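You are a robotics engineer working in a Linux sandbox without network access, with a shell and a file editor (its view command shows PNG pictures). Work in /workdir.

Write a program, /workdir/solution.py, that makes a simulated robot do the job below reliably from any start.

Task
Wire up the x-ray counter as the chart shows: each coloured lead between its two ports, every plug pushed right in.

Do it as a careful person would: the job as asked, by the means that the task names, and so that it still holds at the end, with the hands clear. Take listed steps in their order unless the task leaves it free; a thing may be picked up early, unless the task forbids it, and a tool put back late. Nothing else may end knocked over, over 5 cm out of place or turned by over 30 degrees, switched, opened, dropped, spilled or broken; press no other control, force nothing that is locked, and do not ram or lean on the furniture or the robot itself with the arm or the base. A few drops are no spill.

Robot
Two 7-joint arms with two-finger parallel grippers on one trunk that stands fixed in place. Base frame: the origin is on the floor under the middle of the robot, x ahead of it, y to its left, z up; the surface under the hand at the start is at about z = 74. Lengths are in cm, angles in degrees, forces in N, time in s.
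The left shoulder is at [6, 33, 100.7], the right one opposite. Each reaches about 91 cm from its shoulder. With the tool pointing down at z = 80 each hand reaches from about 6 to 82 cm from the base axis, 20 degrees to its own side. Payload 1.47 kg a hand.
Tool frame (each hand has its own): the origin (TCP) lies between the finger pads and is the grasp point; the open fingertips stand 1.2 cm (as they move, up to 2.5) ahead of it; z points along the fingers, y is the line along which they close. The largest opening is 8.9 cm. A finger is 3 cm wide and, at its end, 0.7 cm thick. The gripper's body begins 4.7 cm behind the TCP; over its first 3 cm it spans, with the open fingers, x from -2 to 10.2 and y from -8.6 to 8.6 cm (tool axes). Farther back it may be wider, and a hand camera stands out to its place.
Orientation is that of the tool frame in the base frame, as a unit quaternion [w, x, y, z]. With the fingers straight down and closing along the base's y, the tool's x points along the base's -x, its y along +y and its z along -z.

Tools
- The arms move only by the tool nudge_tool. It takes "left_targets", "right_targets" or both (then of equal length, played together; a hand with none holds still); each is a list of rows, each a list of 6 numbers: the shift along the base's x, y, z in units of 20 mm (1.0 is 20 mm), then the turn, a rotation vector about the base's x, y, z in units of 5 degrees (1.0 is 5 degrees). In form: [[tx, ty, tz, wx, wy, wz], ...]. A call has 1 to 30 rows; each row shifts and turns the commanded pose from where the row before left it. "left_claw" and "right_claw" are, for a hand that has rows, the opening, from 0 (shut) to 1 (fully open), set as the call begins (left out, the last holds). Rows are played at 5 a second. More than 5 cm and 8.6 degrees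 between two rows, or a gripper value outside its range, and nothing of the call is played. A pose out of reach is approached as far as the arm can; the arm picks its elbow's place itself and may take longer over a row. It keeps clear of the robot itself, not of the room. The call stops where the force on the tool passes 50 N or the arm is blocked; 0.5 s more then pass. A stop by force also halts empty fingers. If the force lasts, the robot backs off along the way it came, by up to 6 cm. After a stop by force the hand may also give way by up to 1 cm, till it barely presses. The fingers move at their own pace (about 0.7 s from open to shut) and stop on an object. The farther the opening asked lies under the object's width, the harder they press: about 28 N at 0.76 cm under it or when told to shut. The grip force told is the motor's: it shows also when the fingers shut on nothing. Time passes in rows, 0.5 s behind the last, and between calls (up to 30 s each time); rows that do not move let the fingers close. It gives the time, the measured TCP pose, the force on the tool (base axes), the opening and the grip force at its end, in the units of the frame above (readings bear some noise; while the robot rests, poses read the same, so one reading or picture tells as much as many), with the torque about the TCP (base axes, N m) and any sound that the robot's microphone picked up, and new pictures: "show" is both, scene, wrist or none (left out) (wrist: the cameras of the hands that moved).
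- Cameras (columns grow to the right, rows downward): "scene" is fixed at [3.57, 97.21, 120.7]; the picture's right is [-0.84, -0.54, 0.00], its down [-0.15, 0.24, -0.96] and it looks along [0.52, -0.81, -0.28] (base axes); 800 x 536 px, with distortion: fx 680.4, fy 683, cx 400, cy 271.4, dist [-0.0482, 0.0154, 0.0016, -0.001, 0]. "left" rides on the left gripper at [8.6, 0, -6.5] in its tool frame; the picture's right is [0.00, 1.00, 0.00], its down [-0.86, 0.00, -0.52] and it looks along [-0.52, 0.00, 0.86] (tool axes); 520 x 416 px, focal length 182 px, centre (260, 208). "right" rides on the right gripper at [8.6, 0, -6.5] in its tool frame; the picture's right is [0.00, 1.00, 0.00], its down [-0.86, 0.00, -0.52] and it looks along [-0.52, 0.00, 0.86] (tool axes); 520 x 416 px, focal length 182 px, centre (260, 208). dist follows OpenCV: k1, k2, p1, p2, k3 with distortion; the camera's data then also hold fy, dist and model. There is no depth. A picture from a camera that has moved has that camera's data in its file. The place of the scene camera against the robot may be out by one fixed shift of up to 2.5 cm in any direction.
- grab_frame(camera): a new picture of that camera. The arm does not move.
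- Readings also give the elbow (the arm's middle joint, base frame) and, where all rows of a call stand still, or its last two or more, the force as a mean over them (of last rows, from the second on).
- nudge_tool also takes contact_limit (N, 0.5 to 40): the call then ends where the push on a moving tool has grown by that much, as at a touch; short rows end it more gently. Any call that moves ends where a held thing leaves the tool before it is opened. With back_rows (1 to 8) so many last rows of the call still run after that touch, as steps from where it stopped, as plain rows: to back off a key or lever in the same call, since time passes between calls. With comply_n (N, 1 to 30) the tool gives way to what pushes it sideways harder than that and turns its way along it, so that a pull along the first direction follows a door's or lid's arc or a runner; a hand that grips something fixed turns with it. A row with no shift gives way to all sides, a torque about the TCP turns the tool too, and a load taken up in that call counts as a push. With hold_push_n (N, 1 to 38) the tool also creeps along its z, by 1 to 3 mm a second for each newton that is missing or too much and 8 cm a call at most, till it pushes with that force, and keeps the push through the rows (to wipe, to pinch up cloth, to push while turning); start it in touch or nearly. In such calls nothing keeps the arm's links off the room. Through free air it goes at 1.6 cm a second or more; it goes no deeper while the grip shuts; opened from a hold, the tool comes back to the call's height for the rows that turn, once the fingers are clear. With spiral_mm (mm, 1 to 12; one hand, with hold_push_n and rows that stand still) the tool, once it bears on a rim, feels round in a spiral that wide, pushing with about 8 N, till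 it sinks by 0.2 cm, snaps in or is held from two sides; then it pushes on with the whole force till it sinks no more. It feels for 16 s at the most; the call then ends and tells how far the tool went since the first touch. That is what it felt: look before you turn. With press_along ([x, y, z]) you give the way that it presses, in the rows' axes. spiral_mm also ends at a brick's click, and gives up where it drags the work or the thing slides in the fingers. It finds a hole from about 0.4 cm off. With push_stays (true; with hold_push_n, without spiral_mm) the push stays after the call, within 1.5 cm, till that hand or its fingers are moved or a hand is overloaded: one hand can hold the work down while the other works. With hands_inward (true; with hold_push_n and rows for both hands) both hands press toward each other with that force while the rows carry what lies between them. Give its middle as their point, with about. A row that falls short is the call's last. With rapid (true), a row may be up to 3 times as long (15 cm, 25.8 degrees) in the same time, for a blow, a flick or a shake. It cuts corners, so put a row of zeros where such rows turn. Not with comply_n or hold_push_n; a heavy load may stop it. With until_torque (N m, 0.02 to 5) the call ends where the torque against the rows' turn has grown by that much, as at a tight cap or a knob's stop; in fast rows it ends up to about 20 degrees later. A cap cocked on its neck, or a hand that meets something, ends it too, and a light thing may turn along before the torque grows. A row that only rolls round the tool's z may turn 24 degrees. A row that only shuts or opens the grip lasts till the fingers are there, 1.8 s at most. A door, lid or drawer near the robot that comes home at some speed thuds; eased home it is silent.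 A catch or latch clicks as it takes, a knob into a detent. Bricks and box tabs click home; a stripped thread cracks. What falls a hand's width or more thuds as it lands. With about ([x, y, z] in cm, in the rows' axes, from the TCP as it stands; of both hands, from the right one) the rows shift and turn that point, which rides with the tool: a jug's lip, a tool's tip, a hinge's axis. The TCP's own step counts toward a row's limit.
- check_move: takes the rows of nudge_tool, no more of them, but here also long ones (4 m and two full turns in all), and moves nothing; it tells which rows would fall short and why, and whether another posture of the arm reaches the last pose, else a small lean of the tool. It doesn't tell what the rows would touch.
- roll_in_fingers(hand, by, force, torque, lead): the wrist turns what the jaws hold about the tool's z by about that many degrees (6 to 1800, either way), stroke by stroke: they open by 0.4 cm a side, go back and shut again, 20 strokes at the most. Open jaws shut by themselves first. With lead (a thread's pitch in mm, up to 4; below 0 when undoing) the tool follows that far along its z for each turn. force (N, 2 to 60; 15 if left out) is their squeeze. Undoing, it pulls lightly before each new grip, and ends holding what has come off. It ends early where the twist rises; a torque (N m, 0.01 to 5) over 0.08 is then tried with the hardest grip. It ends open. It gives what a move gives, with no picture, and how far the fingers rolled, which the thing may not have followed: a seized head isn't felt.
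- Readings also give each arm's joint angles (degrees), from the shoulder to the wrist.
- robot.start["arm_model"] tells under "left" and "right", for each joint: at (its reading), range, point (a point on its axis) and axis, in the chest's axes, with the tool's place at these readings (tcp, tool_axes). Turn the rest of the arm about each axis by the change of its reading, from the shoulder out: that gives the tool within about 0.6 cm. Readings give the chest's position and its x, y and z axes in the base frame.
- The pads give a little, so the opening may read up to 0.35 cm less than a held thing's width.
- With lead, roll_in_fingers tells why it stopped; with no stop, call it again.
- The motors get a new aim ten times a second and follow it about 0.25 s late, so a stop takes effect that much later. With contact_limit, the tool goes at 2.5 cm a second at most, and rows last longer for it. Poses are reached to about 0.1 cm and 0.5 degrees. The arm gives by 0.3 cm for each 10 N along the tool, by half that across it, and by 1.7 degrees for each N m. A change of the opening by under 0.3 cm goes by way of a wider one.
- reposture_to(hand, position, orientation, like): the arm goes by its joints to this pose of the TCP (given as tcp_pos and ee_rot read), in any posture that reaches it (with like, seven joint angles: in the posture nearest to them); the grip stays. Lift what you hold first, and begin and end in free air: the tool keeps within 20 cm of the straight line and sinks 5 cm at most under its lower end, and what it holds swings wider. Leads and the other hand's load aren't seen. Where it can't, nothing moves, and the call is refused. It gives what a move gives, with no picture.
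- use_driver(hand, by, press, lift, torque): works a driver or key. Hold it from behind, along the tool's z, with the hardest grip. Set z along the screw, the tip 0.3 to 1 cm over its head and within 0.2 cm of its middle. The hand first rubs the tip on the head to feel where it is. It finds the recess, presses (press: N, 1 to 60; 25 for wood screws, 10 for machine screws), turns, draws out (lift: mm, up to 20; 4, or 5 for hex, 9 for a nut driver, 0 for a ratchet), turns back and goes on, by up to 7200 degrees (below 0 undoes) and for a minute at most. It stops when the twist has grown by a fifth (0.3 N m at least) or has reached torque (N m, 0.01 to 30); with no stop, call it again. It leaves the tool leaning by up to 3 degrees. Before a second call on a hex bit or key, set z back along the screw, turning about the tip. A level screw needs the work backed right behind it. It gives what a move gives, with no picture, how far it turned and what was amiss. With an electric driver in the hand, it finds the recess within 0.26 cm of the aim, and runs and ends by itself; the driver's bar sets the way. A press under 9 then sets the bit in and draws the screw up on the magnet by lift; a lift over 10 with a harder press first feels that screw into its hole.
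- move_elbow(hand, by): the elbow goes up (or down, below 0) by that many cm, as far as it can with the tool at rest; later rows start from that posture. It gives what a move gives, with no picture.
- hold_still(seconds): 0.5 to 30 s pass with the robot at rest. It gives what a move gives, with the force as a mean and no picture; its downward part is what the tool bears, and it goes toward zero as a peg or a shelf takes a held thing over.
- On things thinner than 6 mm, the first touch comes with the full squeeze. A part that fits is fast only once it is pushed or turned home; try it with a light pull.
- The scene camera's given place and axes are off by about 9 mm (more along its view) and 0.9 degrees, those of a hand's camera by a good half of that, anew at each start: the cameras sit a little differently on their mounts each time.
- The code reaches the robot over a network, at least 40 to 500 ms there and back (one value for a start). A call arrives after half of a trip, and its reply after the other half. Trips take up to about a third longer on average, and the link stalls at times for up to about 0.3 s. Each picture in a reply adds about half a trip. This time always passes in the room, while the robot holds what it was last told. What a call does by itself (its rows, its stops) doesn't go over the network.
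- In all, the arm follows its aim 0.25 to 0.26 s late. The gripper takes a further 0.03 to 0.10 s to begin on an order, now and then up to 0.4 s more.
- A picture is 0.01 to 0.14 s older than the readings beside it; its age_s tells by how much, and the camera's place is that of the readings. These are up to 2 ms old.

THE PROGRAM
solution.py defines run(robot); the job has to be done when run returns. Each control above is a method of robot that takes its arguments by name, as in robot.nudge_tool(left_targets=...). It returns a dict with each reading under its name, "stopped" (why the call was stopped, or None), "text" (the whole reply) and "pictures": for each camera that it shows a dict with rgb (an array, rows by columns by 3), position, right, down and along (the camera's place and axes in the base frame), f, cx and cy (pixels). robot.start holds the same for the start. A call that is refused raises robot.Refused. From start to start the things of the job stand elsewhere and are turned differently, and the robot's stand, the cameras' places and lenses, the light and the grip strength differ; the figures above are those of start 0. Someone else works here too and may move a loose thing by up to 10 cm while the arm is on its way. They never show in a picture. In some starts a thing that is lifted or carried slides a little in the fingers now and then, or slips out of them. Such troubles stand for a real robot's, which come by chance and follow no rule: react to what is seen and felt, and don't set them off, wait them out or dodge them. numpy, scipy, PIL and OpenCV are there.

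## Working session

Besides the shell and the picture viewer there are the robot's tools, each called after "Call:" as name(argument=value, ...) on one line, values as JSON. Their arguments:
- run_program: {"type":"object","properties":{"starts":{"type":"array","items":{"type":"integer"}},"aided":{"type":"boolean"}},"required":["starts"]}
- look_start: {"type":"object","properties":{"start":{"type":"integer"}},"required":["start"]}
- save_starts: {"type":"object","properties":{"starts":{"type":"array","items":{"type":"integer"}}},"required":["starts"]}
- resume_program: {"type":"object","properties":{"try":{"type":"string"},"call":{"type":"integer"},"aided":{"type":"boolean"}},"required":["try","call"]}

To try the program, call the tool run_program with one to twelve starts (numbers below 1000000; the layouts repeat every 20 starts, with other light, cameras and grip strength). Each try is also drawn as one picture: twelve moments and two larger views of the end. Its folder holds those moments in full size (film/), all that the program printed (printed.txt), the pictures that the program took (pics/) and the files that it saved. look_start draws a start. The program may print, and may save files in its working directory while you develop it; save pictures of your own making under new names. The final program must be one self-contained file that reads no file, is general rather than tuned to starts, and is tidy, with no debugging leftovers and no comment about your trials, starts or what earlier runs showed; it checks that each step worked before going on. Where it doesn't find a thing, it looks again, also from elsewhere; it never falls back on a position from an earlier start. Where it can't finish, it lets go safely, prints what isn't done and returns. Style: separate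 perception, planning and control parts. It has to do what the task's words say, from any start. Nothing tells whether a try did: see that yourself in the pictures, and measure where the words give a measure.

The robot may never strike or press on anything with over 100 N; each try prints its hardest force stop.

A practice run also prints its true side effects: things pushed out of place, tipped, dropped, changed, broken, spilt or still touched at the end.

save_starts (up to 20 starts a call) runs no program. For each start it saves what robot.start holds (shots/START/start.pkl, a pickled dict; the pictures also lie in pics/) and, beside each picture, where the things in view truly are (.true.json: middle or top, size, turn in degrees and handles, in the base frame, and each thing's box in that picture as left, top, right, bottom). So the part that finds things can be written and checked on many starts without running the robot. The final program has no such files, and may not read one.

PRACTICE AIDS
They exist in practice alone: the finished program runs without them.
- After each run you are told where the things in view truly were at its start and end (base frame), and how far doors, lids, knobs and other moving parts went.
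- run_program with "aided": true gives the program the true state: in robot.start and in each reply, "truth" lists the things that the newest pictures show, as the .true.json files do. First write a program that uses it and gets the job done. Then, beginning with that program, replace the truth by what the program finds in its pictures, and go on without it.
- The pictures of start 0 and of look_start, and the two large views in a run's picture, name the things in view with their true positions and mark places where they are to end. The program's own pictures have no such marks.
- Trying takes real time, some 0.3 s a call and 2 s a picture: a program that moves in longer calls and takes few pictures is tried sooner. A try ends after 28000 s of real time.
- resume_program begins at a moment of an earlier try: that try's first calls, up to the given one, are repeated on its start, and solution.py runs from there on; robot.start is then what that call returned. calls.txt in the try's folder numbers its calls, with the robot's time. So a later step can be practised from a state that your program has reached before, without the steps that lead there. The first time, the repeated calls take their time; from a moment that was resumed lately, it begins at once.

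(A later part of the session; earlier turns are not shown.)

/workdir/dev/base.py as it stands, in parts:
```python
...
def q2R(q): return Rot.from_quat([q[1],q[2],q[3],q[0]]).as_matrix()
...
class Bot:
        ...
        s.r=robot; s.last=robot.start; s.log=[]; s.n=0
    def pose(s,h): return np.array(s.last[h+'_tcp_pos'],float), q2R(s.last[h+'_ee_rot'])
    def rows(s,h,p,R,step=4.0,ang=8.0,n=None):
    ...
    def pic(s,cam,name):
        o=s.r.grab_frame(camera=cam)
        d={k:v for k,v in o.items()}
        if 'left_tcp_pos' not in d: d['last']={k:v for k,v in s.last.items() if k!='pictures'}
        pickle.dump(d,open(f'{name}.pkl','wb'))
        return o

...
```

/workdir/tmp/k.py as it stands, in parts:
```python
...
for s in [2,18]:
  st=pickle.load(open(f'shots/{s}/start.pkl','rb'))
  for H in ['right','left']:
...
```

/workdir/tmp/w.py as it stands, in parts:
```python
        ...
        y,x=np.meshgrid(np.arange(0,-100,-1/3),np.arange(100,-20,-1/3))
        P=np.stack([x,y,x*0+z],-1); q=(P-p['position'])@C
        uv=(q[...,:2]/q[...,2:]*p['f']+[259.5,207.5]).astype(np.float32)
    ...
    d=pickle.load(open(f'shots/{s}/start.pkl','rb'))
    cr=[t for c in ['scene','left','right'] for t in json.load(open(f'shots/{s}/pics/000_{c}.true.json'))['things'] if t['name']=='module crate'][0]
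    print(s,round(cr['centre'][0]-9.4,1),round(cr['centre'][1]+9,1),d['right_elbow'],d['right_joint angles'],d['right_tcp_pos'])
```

View /workdir/tmp/a.png

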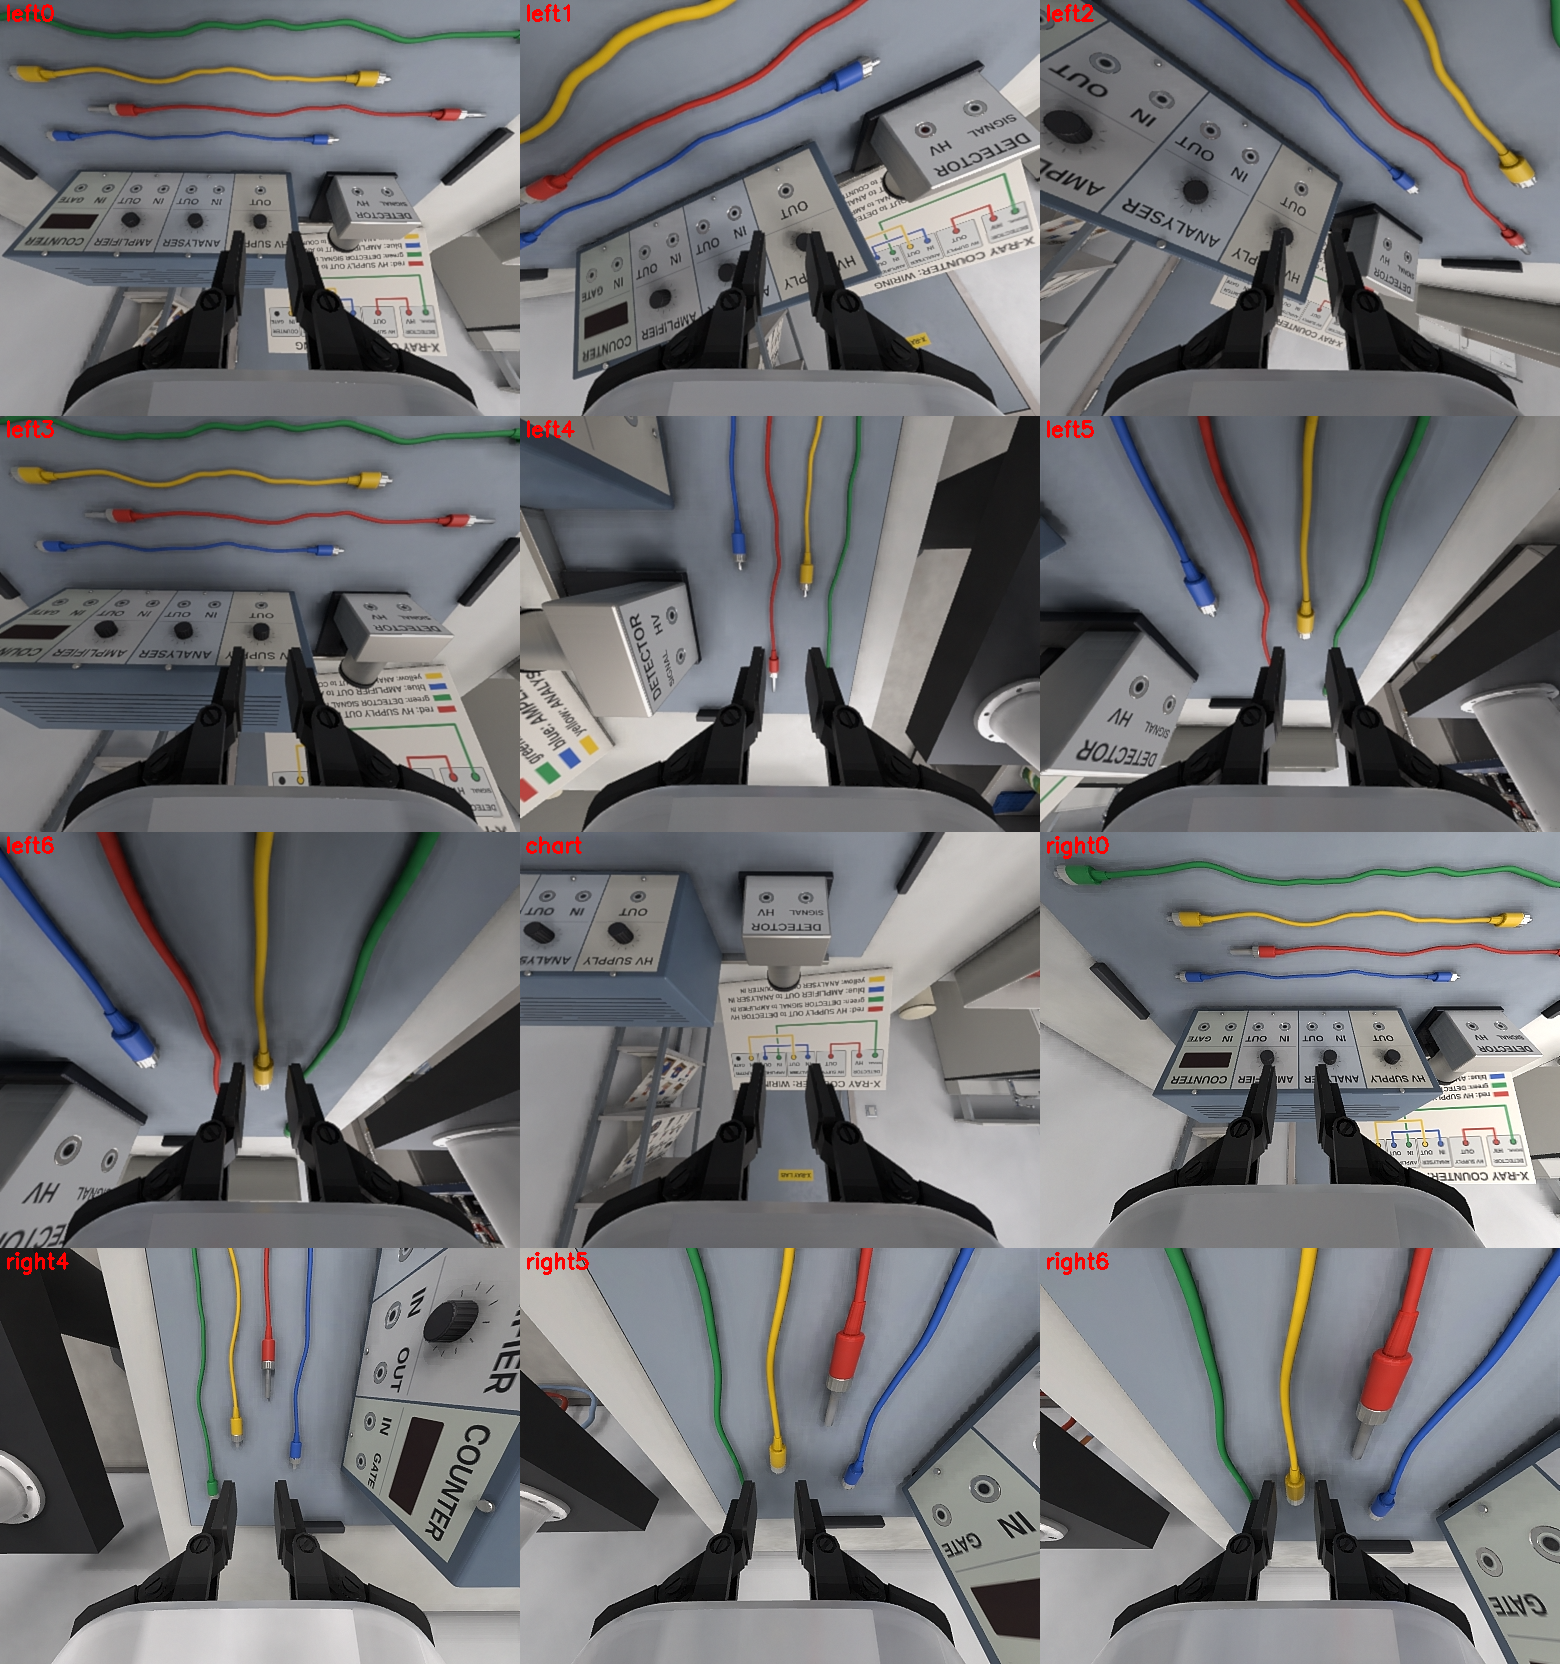

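View /workdir/tmp/b.png

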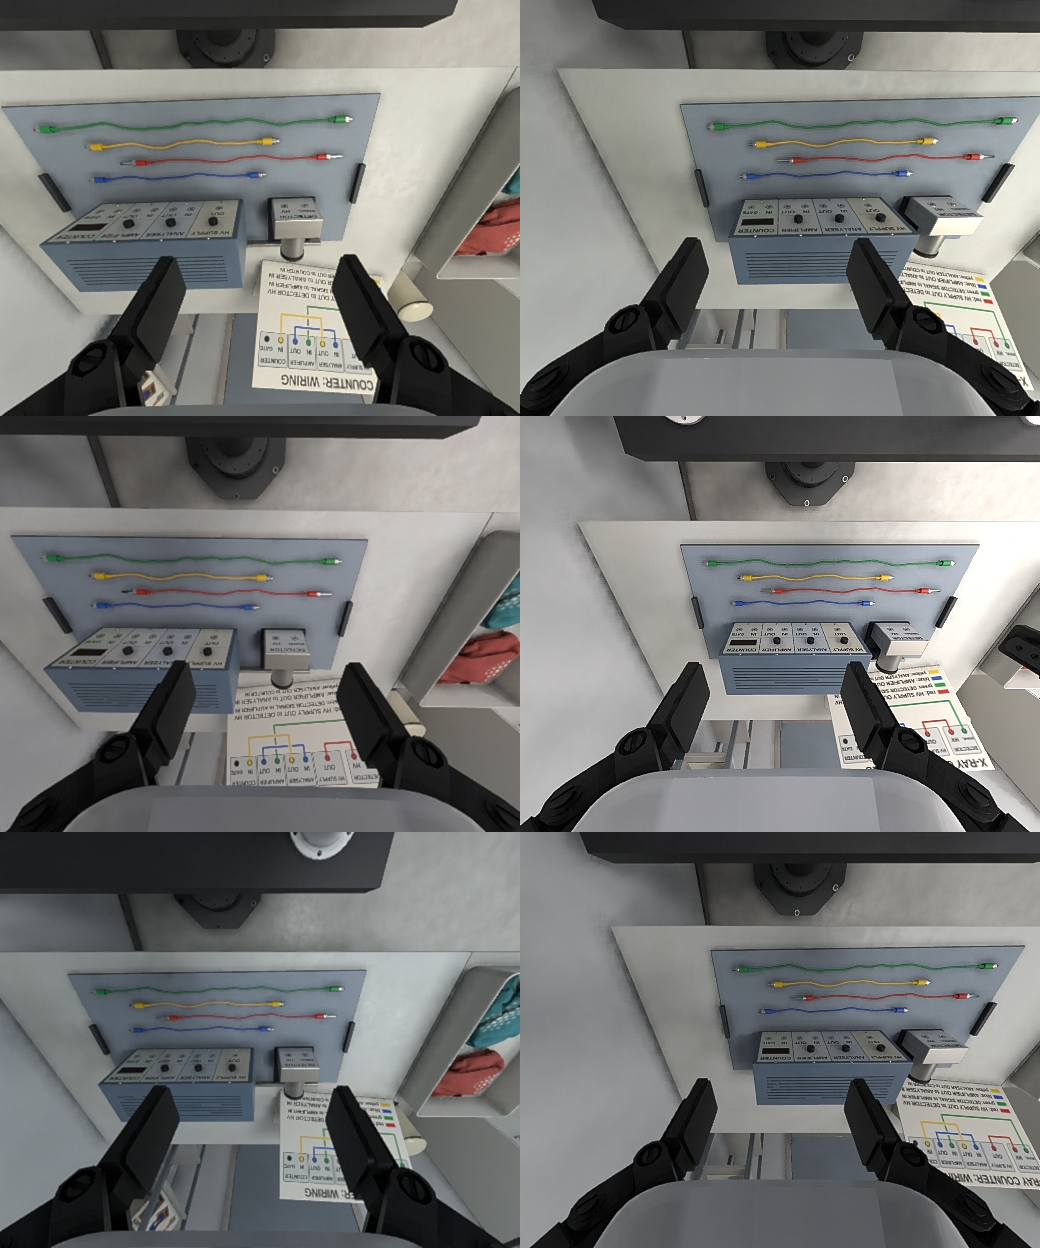

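```bash
cd /workdir; cat > tmp/q1.py <<'E'
import pickle,sys,json,numpy as np,cv2
sys.path.insert(0,'dev')
from base import *
ims=[]
for s in range(20):
    d=pickle.load(open(f'shots/{s}/start.pkl','rb'))
    out=[]
    for h in ['left','right']:
        p=d['pictures'][h]; R=q2R(d[h+'_ee_rot']); t=np.array(d[h+'_tcp_pos'])
        C=R.T@np.array([p['right'],p['down'],p['along']]).T
        out.append((np.round(R.T@(p['position']-t),1).tolist(),np.round(np.degrees(np.arctan2(-C[0,2],C[2,2])),1),round(p['f'],1),p['cx'],p['cy'],p.get('dist')))
    T=json.load(open(f'shots/{s}/pics/000_left.true.json'))['things']
    cr=[t for t in T if t['name']=='module crate'][0]
    print(s,out,cr['centre'],d['left_tcp_pos'])
    p=d['pictures']['left']; O=np.array(cr['centre'])+[-6.4,0,0]
    b,u=np.meshgrid(np.arange(80,-45,-.25),np.arange(20,-35,-.25))
    P=np.stack([O[0]+u,O[1]+b,0*u+74.4],-1)
    q=(P-p['position'])@np.array([p['right'],p['down'],p['along']]).T
    uv=(q[...,:2]/q[...,2:]*p['f']+[p['cx'],p['cy']]).astype(np.float32)
    im=cv2.remap(p['rgb'][:,:,::-1],uv[...,0],uv[...,1],1).copy()
    cv2.circle(im,(int((80-57)*4),int((20+9.8)*4)),3,(0,0,255),-1); cv2.putText(im,str(s),(5,20),0,.7,(0,0,255),2)
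    ims.append(im)
cv2.imwrite('tmp/a.png',np.vstack([np.hstack(ims[i:i+4]) for i in range(0,20,4)]))
print(d['pictures']['left'].keys(), d.keys())
E
python tmp/q1.py
```

```text
0 [([8.6, 0.0, -6.4], np.float64(31.1), 182.1, 260.0, 208.0, None), ([8.6, 0.1, -6.5], np.float64(31.1), 182.1, 260.0, 208.0, None)] [56.0, -7.3, 82.8] [36.4, 14.45, 109.66]
1 [([8.7, 0.0, -6.3], np.float64(31.1), 182.1, 260.0, 208.0, None), ([8.7, -0.1, -6.5], np.float64(31.1), 182.1, 260.0, 208.0, None)] [55.2, -7.5, 82.8] [36.9, 13.15, 114.15]
2 [([8.6, 0.0, -6.4], np.float64(31.2), 182.1, 260.0, 208.0, None), ([8.7, 0.1, -6.5], np.float64(31.2), 182.1, 260.0, 208.0, None)] [50.9, -7.0, 82.8] [36.02, 15.35, 110.49]
3 [([8.6, -0.0, -6.3], np.float64(31.2), 182.1, 260.0, 208.0, None), ([8.6, 0.0, -6.5], np.float64(31.2), 182.1, 260.0, 208.0, None)] [55.9, -7.0, 82.8] [35.26, 17.08, 113.26]
4 [([8.6, -0.1, -6.4], np.float64(31.1), 182.1, 260.0, 208.0, None), ([8.5, -0.0, -6.5], np.float64(31.1), 182.1, 260.0, 208.0, None)] [60.9, -12.0, 82.8] [37.19, 12.32, 109.27]
5 [([8.7, -0.0, -6.4], np.float64(31.2), 182.1, 260.0, 208.0, None), ([8.6, -0.1, -6.5], np.float64(31.2), 182.1, 260.0, 208.0, None)] [55.9, -2.0, 82.8] [38.87, 25.11, 109.3]
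6 [([8.7, 0.0, -6.4], np.float64(31.1), 182.1, 260.0, 208.0, None), ([8.7, -0.1, -6.5], np.float64(31.1), 182.1, 260.0, 208.0, None)] [50.9, -7.0, 82.8] [36.47, 14.31, 112.88]
7 [([8.6, 0.0, -6.4], np.float64(31.1), 182.1, 260.0, 208.0, None), ([8.6, 0.1, -6.5], np.float64(31.1), 182.1, 260.0, 208.0, None)] [53.0, -7.0, 82.8] [36.41, 14.39, 111.16]
8 [([8.6, 0.0, -6.4], np.float64(31.2), 182.1, 260.0, 208.0, None), ([8.6, 0.1, -6.5], np.float64(31.2), 182.1, 260.0, 208.0, None)] [55.4, -7.0, 82.8] [36.25, 14.86, 117.93]
9 [([8.6, 0.1, -6.4], np.float64(31.2), 182.1, 260.0, 208.0, None), ([8.7, 0.0, -6.4], np.float64(31.2), 182.1, 260.0, 208.0, None)] [60.4, 2.4, 82.8] [32.58, 21.72, 115.49]
10 [([8.6, -0.1, -6.4], np.float64(31.1), 182.1, 260.0, 208.0, None), ([8.5, -0.0, -6.5], np.float64(31.1), 182.1, 260.0, 208.0, None)] [50.9, -7.0, 82.8] [36.49, 14.22, 116.78]
11 [([8.7, -0.1, -6.4], np.float64(31.2), 182.1, 260.0, 208.0, None), ([8.6, -0.0, -6.5], np.float64(31.2), 182.1, 260.0, 208.0, None)] [60.7, -7.7, 82.8] [36.98, 12.9, 109.63]
12 [([8.6, -0.1, -6.4], np.float64(31.1), 182.1, 260.0, 208.0, None), ([8.6, -0.0, -6.5], np.float64(31.1), 182.1, 260.0, 208.0, None)] [50.9, -7.0, 82.8] [37.2, 12.24, 118.04]
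13 [([8.6, -0.0, -6.4], np.float64(31.1), 182.1, 260.0, 208.0, None), ([8.6, 0.1, -6.5], np.float64(31.1), 182.1, 260.0, 208.0, None)] [55.9, -12.0, 82.8] [37.16, 12.41, 115.34]
14 [([8.7, -0.0, -6.4], np.float64(31.1), 182.1, 260.0, 208.0, None), ([8.7, -0.1, -6.5], np.float64(31.2), 182.1, 260.0, 208.0, None)] [50.8, -7.5, 82.8] [35.66, 16.21, 115.29]
15 [([8.6, 0.0, -6.4], np.float64(31.2), 182.1, 260.0, 208.0, None), ([8.7, 0.0, -6.5], np.float64(31.1), 182.1, 260.0, 208.0, None)] [50.9, -7.0, 82.8] [36.57, 13.97, 115.61]
16 [([8.6, -0.1, -6.4], np.float64(31.1), 182.1, 260.0, 208.0, None), ([8.6, 0.0, -6.5], np.float64(31.1), 182.1, 260.0, 208.0, None)] [60.4, -2.5, 82.8] [33.28, 20.64, 118.47]
17 [([8.6, 0.1, -6.4], np.float64(31.0), 182.1, 260.0, 208.0, None), ([8.7, 0.1, -6.5], np.float64(31.0), 182.1, 260.0, 208.0, None)] [55.9, -2.0, 82.8] [34.84, 17.89, 114.66]
18 [([8.6, 0.1, -6.3], np.float64(31.2), 182.1, 260.0, 208.0, None), ([8.7, 0.0, -6.5], np.float64(31.1), 182.1, 260.0, 208.0, None)] [50.9, -12.0, 82.8] [37.58, 10.94, 113.42]
19 [([8.6, 0.0, -6.4], np.float64(31.0), 182.1, 260.0, 208.0, None), ([8.6, 0.1, -6.5], np.float64(31.1), 182.1, 260.0, 208.0, None)] [55.9, -2.0, 82.8] [34.76, 18.07, 117.68]
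dict_keys(['position', 'right', 'down', 'along', 'f', 'cx', 'cy', 'age_s', 'rgb']) dict_keys(['stopped', 'text', 'clock', 'left_tcp_pos', 'left_ee_rot', 'left_ft_force', 'left_moment', 'left_gripper_width', 'left_gripper_force', 'left_joint angles', 'left_elbow', 'right_tcp_pos', 'right_ee_rot', 'right_ft_force', 'right_moment', 'right_gripper_width', 'right_gripper_force', 'right_joint angles', 'right_elbow', 'chest position', 'chest axes', 'pictures', 'arm_model'])
```

View /workdir/tmp/a.png

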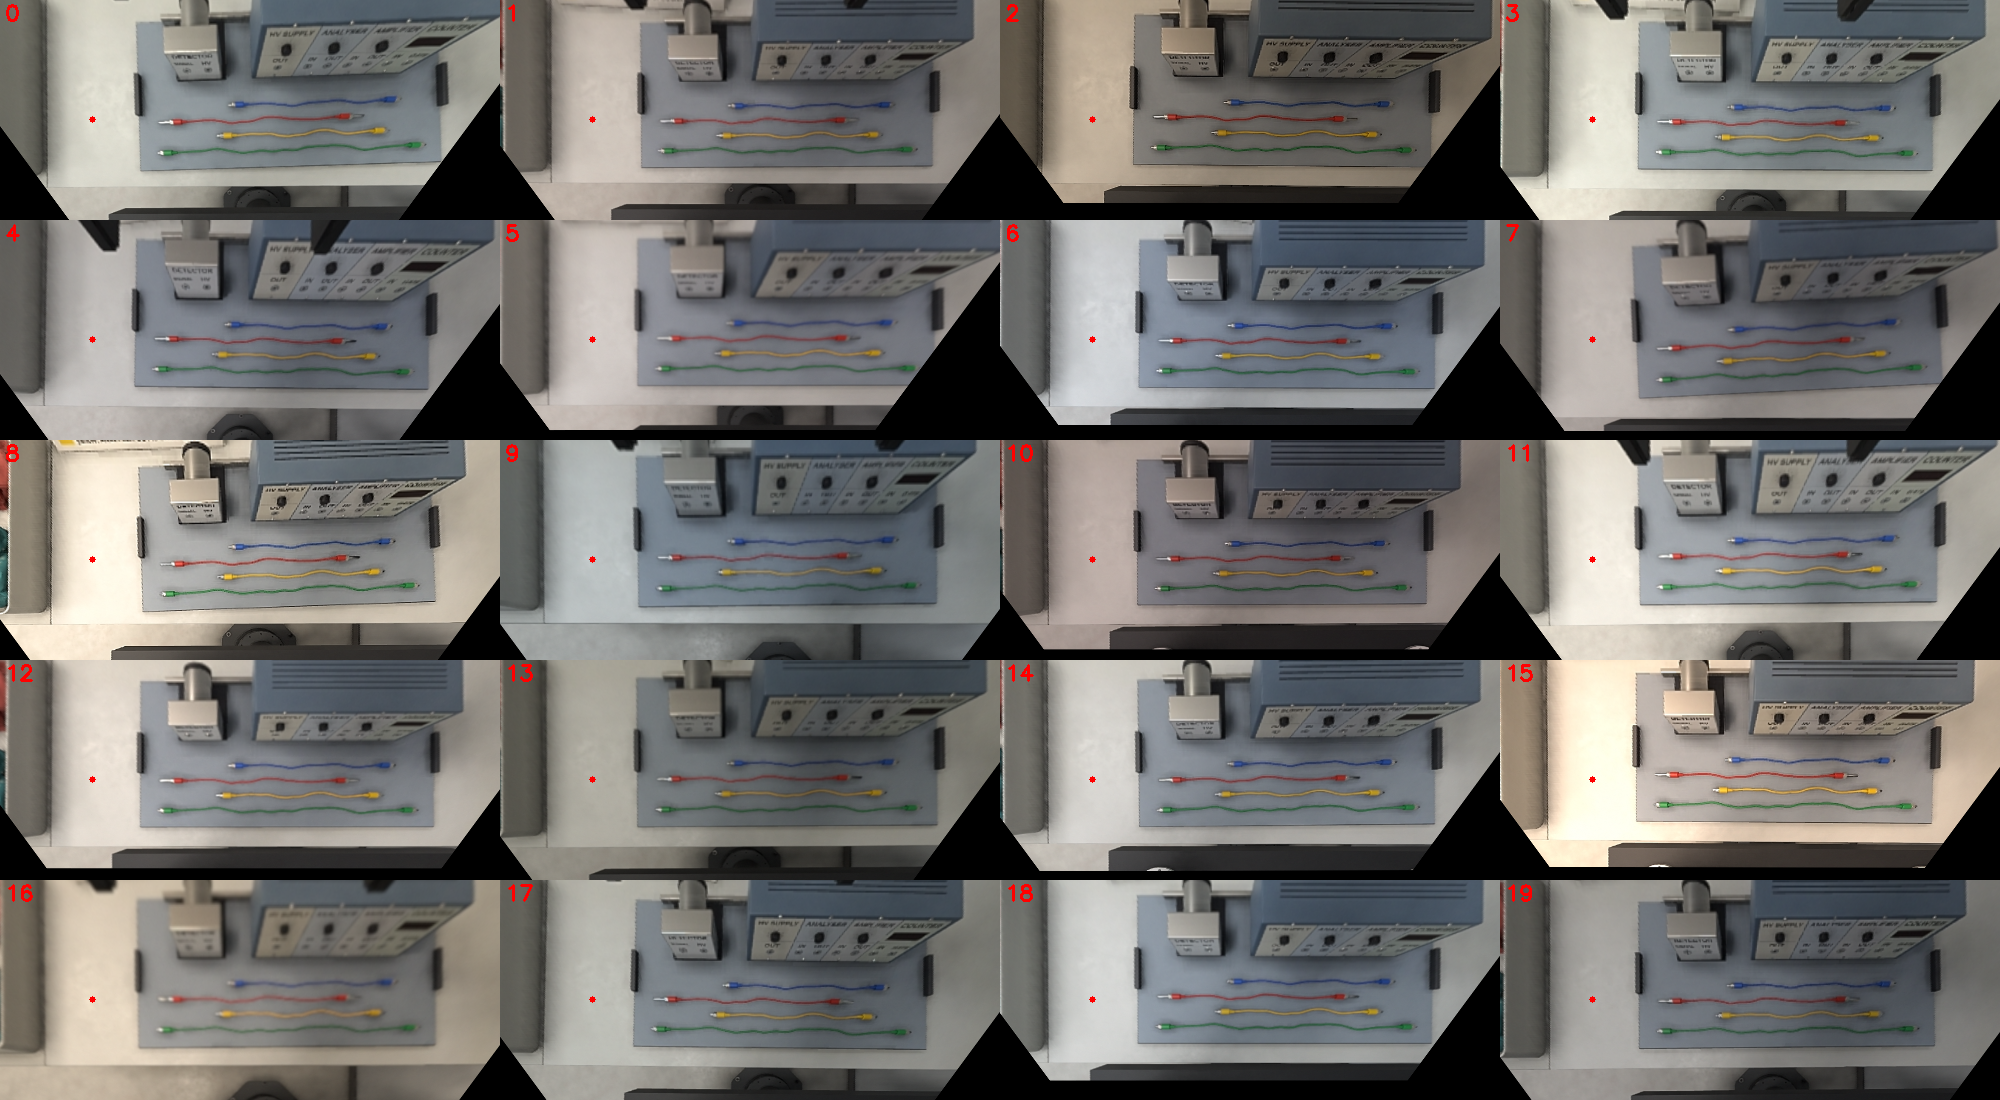

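```bash
cd /workdir; cat > tmp/q2.py <<'E'
import pickle,sys,json,numpy as np,cv2
sys.path.insert(0,'dev')
from base import *
for h in ['left','right']:
  for i in range(7):
    d=pickle.load(open(f'runs/007_start4/{h}{i}.pkl','rb'))
    p=d['pictures'][h]; R=q2R(d[h+'_ee_rot']); t=np.array(d[h+'_tcp_pos'])
    C=R.T@np.array([p['right'],p['down'],p['along']]).T
    print(np.round(R.T@(p['position']-t),3),np.round(Rot.from_matrix(C).as_euler('zyx',degrees=True),2),p['age_s'],p['position'],p['along'],d[h+'_ee_rot'])
print(d['text'])
ims=[]
for n in ['p2','p3','p4','p5','p6','p7']:
    d=pickle.load(open(f'runs/003_start3/{n}.pkl','rb')); i=d['pictures']['left']['rgb'][:,:,::-1]
    i=cv2.resize(i[170:290,200:320],None,fx=5,fy=5,interpolation=cv2.INTER_CUBIC); cv2.putText(i,n,(5,20),0,.7,(0,0,255),2); ims.append(i)
cv2.imwrite('tmp/a.png',np.vstack([np.hstack(ims[:3]),np.hstack(ims[3:])]))
E
python tmp/q2.py
```

```text
[ 8.656 -0.071 -6.39 ] [ 9.010e+01 -3.111e+01  4.000e-02] 0.047 [33.58  1.05 98.51] [ 0.7999  0.002  -0.6001] [0.191, -0.002, 0.982, 0.0]
[ 8.676 -0.104 -6.375] [ 90.04 -31.12   0.13] 0.018 [36.21  2.55 87.54] [ 0.9371 -0.1364 -0.3214] [0.347, 0.18, 0.913, 0.118]
[ 8.746 -0.032 -6.369] [ 8.995e+01 -3.113e+01 -1.000e-02] 0.018 [37.12 -4.89 89.45] [ 0.8571  0.3283 -0.397 ] [0.32, -0.291, 0.898, -0.084]
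[ 8.678 -0.065 -6.354] [ 9.009e+01 -3.120e+01  6.000e-02] 0.04 [ 40.49   0.98 100.49] [ 6.341e-01 -2.000e-04 -7.733e-01] [0.071, -0.002, 0.997, -0.001]
[ 8.704 -0.03  -6.357] [ 9.006e+01 -3.112e+01 -7.000e-02] 0.019 [43.4   9.75 96.44] [ 0.0029  0.3605 -0.9328] [0.06, 0.704, -0.704, 0.063]
[ 8.725  0.035 -6.401] [ 90.08 -31.11   0.1 ] 0.05 [41.03  0.85 85.31] [-0.0034  0.7548 -0.656 ] [-0.109, 0.7, -0.697, -0.111]
[ 8.728e+00 -7.000e-03 -6.392e+00] [ 9.007e+01 -3.118e+01  7.000e-02] 0.045 [40.79  1.   81.97] [ 0.0017  0.7556 -0.655 ] [0.109, -0.697, 0.7, 0.111]
[ 8.542 -0.043 -6.42 ] [ 8.998e+01 -3.116e+01  4.000e-02] 0.042 [ 33.57 -12.34  98.33] [ 0.7993  0.0051 -0.601 ] [0.19, -0.001, 0.982, 0.003]
[ 8.57  -0.047 -6.411] [ 9.006e+01 -3.100e+01  8.000e-02] 0.029 [ 36.37 -14.03  87.58] [ 0.9396  0.1244 -0.3188] [0.348, -0.175, 0.913, -0.119]
[ 8.547  0.032 -6.413] [ 8.997e+01 -3.118e+01  6.000e-02] 0.029 [37.13 -6.   89.7 ] [ 0.8559 -0.3317 -0.3968] [0.32, 0.292, 0.898, 0.083]
[ 8.509 -0.    -6.47 ] [ 9.004e+01 -3.105e+01  7.000e-02] 0.048 [ 40.56 -12.05 100.45] [ 0.6336  0.0017 -0.7737] [0.072, -0.001, 0.997, 0.001]
[ 8.609  0.084 -6.496] [ 9.005e+01 -3.117e+01  1.000e-02] 0.041 [ 43.51 -19.88  96.71] [ 0.0018 -0.3576 -0.9339] [-0.063, 0.703, 0.706, 0.063]
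[ 8.594  0.108 -6.483] [ 9.000e+01 -3.109e+01  8.000e-02] 0.048 [ 40.96 -12.86  85.3 ] [-0.0024 -0.7583 -0.6519] [0.114, 0.701, 0.695, -0.11]
[ 8.614  0.095 -6.45 ] [ 9.004e+01 -3.113e+01  3.000e-02] 0.043 [ 41.15 -13.2   82.07] [-0.0038 -0.755  -0.6556] [0.108, 0.698, 0.699, -0.112]
clock: 40.9
left_tcp_pos: [33.09, 35.84, 106.1]
left_ee_rot: [0.002, -0.259, 0.966, 0.002]
left_ft_force: [-0.4, 1.2, 0.1]
left_mean force: [-0.07, -0.22, 0.09]
left_moment: [0.0, 0.01, 0.03]
left_gripper_width: 2.7
left_gripper_force: 0.1
left_joint angles: [30.1, -46.2, -23.4, 135.7, -17.0, 87.9, -136.0]
left_elbow: [-8.68, 43.83, 124.48]
right_tcp_pos: [41.04, -23.38, 78.58]
right_ee_rot: [0.108, 0.698, 0.699, -0.112]
right_ft_force: [0.3, -0.1, 0.9]
right_mean force: [0.15, 0.33, -1.04]
right_moment: [0.01, -0.03, 0.01]
right_gripper_width: 2.66
right_gripper_force: 0.1
right_joint angles: [56.7, 6.7, -34.0, 144.4, -20.3, 39.1, -50.6]
right_elbow: [12.72, -27.97, 129.36]
right joints allow a turn about the tool's z of: [280.0, -120.0]
chest position: [-0.02, -0.0, 100.72]
chest axes: [[1.0, 0.0, 0.0], [0.0, 1.0, 0.0], [0.0, 0.0, 1.0]]
```

View /workdir/tmp/a.png

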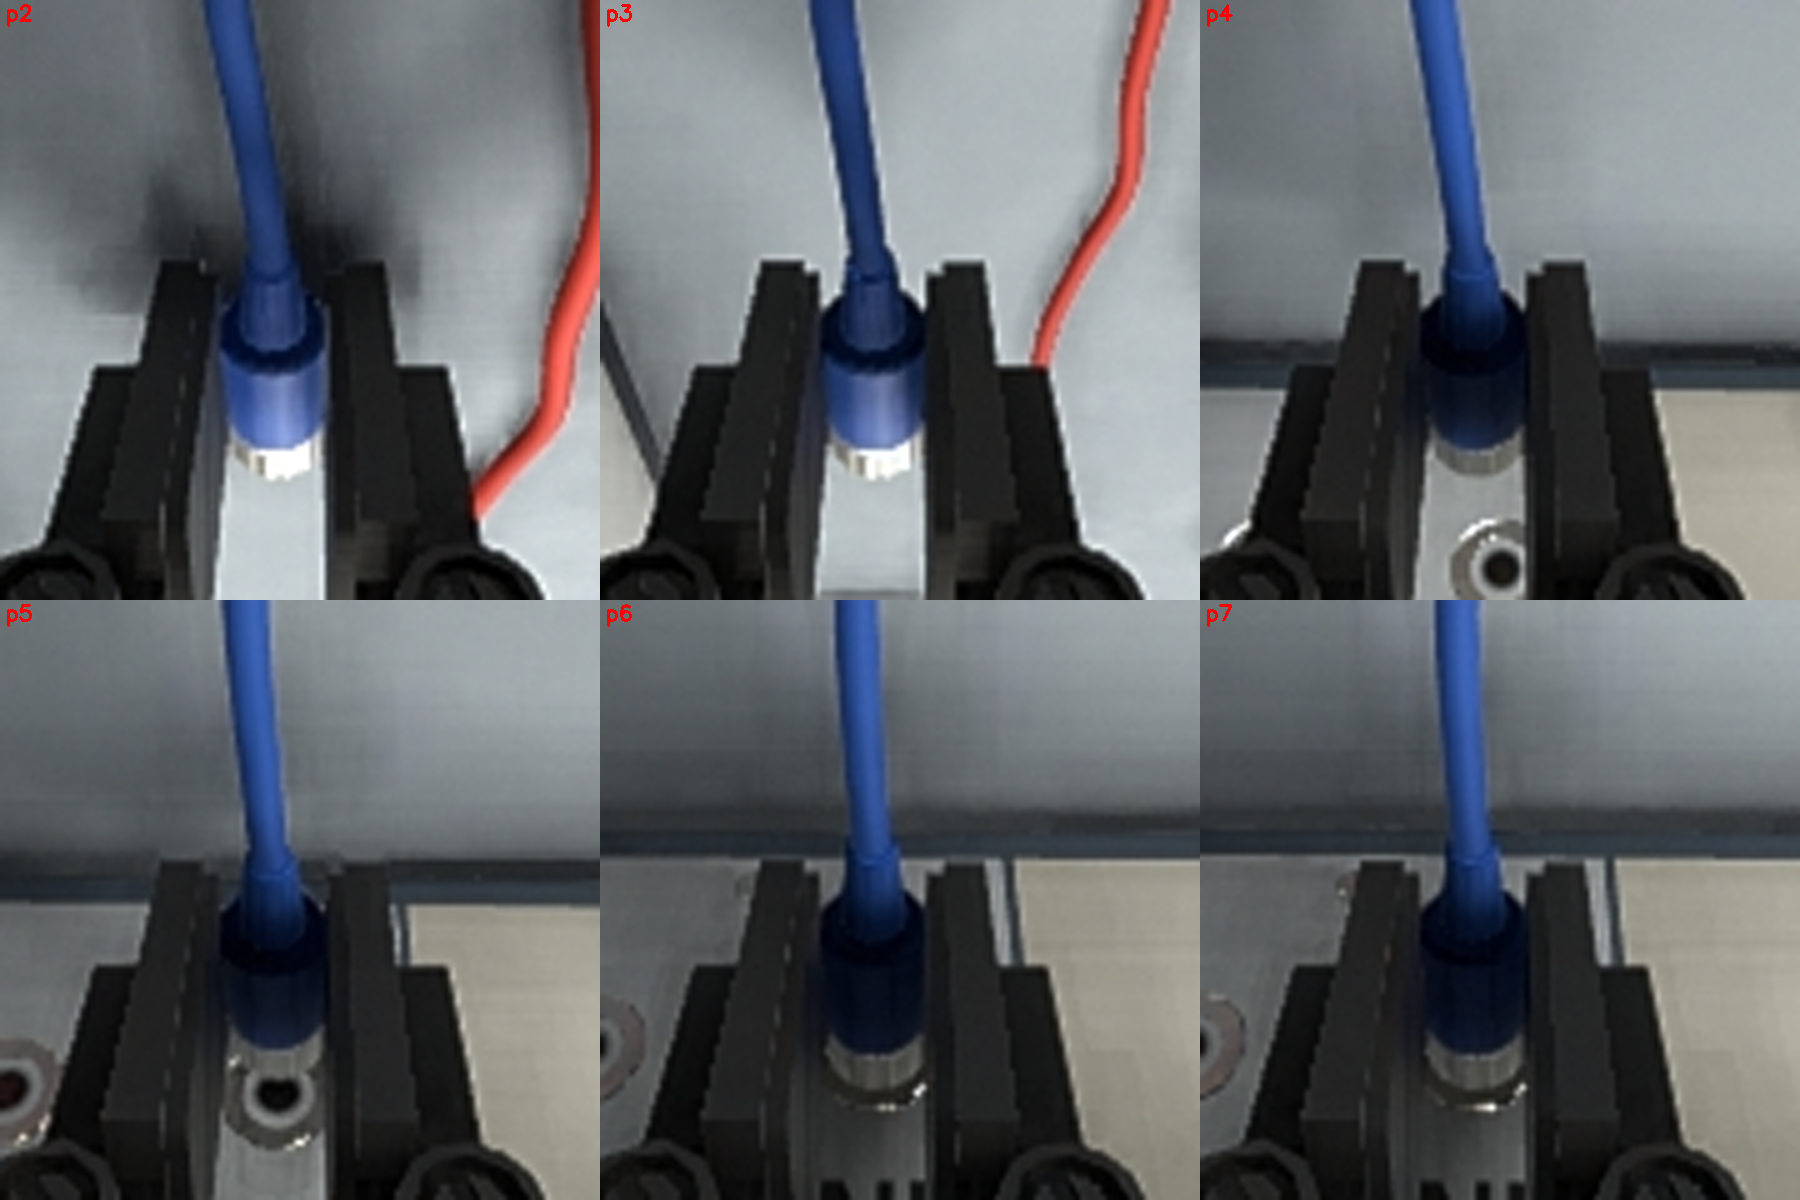

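```bash
cd /workdir; cat dev/e4.py; cut -c1-220 runs/005_start14/printed.txt | head -90
```

```text
def run(robot):
    b=Bot(robot)
    H='left'
    print({k:v for k,v in robot.start['pictures']['scene'].items() if k!='rgb'})
    b.go('right',[34,-30,110],toolR(0,0))
    sc=robot.start['pictures']['scene']
    p=sc['position']+sc['along']*55-sc['down']*8
    print(p)
    a=np.degrees(np.arctan2(*(p-sc['position'])[[1,0]]))+90
    b.go(H,p,toolR(a,0),claw=0.3); b.pic('scene','s0')
    b.go(H,p,toolR(a+45,0)); b.pic('scene','s1')
    b.go(H,p,toolR(a+90,0)); b.pic('scene','s2')
    b.go(H,p,toolR(a+90,0),claw=1); b.pic('scene','s3')
    b.go(H,[34,20,100],toolR(45,0),claw=0.3)
    for pl in ([27.3,31,77.8],[31,16,77.8],[34.7,29,77.8]):
      for tilt in (15,0,-20):
        rows=b.rows(H,np.array(pl)+[0,0,7],toolR(90,tilt))
        rows+=[[0,0,-1.75,0,0,0]]*2
        o=robot.check_move(left_targets=rows); print(pl,tilt,o['text'])
    print(o.keys())
    b.go(H,[27.3,31,90],toolR(90,15)); print(b.last['text'])
    b.go(H,[27.3,31,80],toolR(90,15)); print(b.last['text']); b.pic('scene','s4')
    b.go(H,[33,26,83],toolR(20,15)); print(b.last['text']); b.pic('scene','s5')
    b.go(H,[37,24,83],toolR(0,15)); print(b.last['text']); b.pic('scene','s6')
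{'position': array([ 31.  , 100.75, 131.21]), 'right': array([-0.9866, -0.1629,  0.    ]), 'down': array([-0.0665,  0.4029, -0.9128]), 'along': array([ 0.1487, -0.9006, -0.4084]), 'f': 612.6, 'cx': 400.0, 'cy': 271.4, 'f
 right t 2.4 p [33.98, -30.11, 109.99] F [-0.3, 0.9, 0.8] M [0.02, 0.0, 0.01] w 8.88 0.1 q [ 0.  0. -0.]
[ 39.7105  47.9938 116.0504]
 left t 5.7 p [39.61, 47.94, 116.01] F [0.2, -0.6, 0.1] M [-0.01, -0.03, 0.01] w 2.67 0.0 q [0.2 0.1 9.5]
 left t 8.9 p [39.82, 48.02, 116.07] F [-0.2, 0.4, -0.2] M [-0.04, -0.04, -0.01] w 2.67 0.1 q [-0.3 -0.3 54.1]
 left t 12.3 p [39.72, 48.01, 116.09] F [0.0, -0.6, 0.2] M [0.01, -0.01, -0.02] w 2.67 0.0 q [ 0.2  0.  99.5]
 left t 14.6 p [39.72, 47.96, 116.09] F [0.0, 0.6, -0.6] M [-0.02, 0.0, 0.03] w 8.86 0.0 q [ 0.   0.  99.5]
 left t 18.5 p [33.89, 20.03, 99.92] F [0.0, -0.8, -0.8] M [0.0, 0.05, 0.0] w 2.62 0.0 q [ 0.2  0.1 45. ]
[27.3, 31, 77.8] 15 every row is in reach
[27.3, 31, 77.8] 0 every row is in reach
[27.3, 31, 77.8] -20 every row is in reach
[31, 16, 77.8] 15 every row is in reach
[31, 16, 77.8] 0 every row is in reach
[31, 16, 77.8] -20 every row is in reach
[34.7, 29, 77.8] 15 every row is in reach
[34.7, 29, 77.8] 0 every row is in reach
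[34.7, 29, 77.8] -20 every row is in reach
dict_keys(['stopped', 'text', 'every row is in reach', 'truth', 'pictures'])
 left t 24.8 p [27.29, 30.94, 90.13] F [0.0, 0.5, 0.6] M [0.02, 0.0, 0.02] w 2.62 0.0 q [-15.5  -0.1  90.1]
clock: 24.8
left_tcp_pos: [27.29, 30.94, 90.13]
left_ee_rot: [-0.096, 0.701, -0.7, -0.095]
left_ft_force: [0.0, 0.5, 0.6]
left_mean force: [0.1, -0.03, -0.32]
left_moment: [0.02, 0.0, 0.02]
left_gripper_width: 2.62
left_gripper_force: 0.0
left_joint angles: [38.2, -50.1, -17.0, 165.4, -27.9, 73.3, -51.4]
left_elbow: [-8.19, 46.22, 123.49]
right_tcp_pos: [33.96, -30.09, 110.01]
right_ee_rot: [0.0, 0.0, 1.0, 0.0]
right_ft_force: [0.2, 0.6, -0.1]
right_mean force: [0.37, -0.08, -0.19]
right_moment: [0.01, -0.02, 0.01]
right_gripper_width: 8.88
right_gripper_force: 0.1
right_joint angles: [51.2, -45.2, -27.4, 126.9, -19.1, 94.6, -150.5]
right_elbow: [-3.1, -48.43, 124.65]
left joints allow a turn about the tool's z of: [180.0, -300.0]
chest position: [0.01, -0.0, 100.68]
chest axes: [[1.0, 0.0, 0.0], [0.0, 1.0, 0.0], [0.0, 0.0, 1.0]]
 left t 26.9 p [27.38, 31.14, 79.83] F [0.3, -0.5, 0.0] M [0.01, -0.02, -0.02] w 2.62 0.1 q [-15.    0.2  89.7]
clock: 26.9
left_tcp_pos: [27.38, 31.14, 79.83]
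left_ee_rot: [0.091, -0.699, 0.703, 0.093]
left_ft_force: [0.3, -0.5, 0.0]
left_mean force: [0.62, -0.37, -0.42]
left_moment: [0.01, -0.02, -0.02]
left_gripper_width: 2.62
left_gripper_force: 0.1
left_joint angles: [34.4, -31.1, -23.3, 174.3, -38.0, 45.7, -46.2]
left_elbow: [-1.86, 40.81, 128.18]
right_tcp_pos: [33.96, -30.11, 110.01]
right_ee_rot: [0.0, 0.0, 1.0, 0.0]
right_ft_force: [-0.8, 1.3, 0.0]
right_mean force: [0.19, -0.23, 0.15]
right_moment: [0.03, 0.03, 0.03]
right_gripper_width: 8.88
right_gripper_force: 0.0
right_joint angles: [51.2, -45.2, -27.4, 126.9, -19.1, 94.6, -150.5]
right_elbow: [-2.85, -47.92, 124.62]
left joints allow a turn about the tool's z of: [150.0, -250.0]
chest position: [0.01, -0.0, 100.68]
chest axes: [[1.0, 0.0, 0.0], [0.0, 1.0, 0.0], [0.0, 0.0, 1.0]]
 left t 30.9 p [32.96, 25.98, 83.06] F [-0.3, -0.5, -0.1] M [-0.02, 0.01, 0.04] w 2.62 0.0 q [-14.8  -0.1  20.4]
clock: 30.9
left_tcp_pos: [32.96, 25.98, 83.06]
left_ee_rot: [0.127, -0.176, 0.976, 0.022]
left_ft_force: [-0.3, -0.5, -0.1]
left_mean force: [0.34, -0.03, 0.31]
left_moment: [-0.02, 0.01, 0.04]
left_gripper_width: 2.62
left_gripper_force: 0.0
left_joint angles: [46.0, -36.4, -34.9, 172.1, -51.0, 37.4, -103.9]
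left_elbow: [-1.38, 44.83, 126.61]
right_tcp_pos: [33.96, -30.1, 110.01]
right_ee_rot: [0.0, 0.0, 1.0, 0.0]
right_ft_force: [0.4, 0.2, 0.3]
right_mean force: [0.0, -0.02, 0.18]
right_moment: [-0.02, 0.02, -0.01]
right_gripper_width: 8.88
right_gripper_force: 0.0
right_joint angles: [51.2, -45.2, -27.4, 126.9, -19.1, 94.6, -150.5]
right_elbow: [-3.11, -48.38, 124.56]
left joints allow a turn about the tool's z of: [80.0, -330.0]
chest position: [0.01, -0.0, 100.68]
chest axes: [[1.0, 0.0, 0.0], [0.0, 1.0, 0.0], [0.0, 0.0, 1.0]]
 left t 33.6 p [37.0, 23.93, 83.01] F [0.0, -0.5, 0.8] M [-0.02, 0.04, 0.01] w 2.62 0.0 q [-15.2   0.2   0. ]
clock: 33.6
left_tcp_pos: [37.0, 23.93, 83.01]
```

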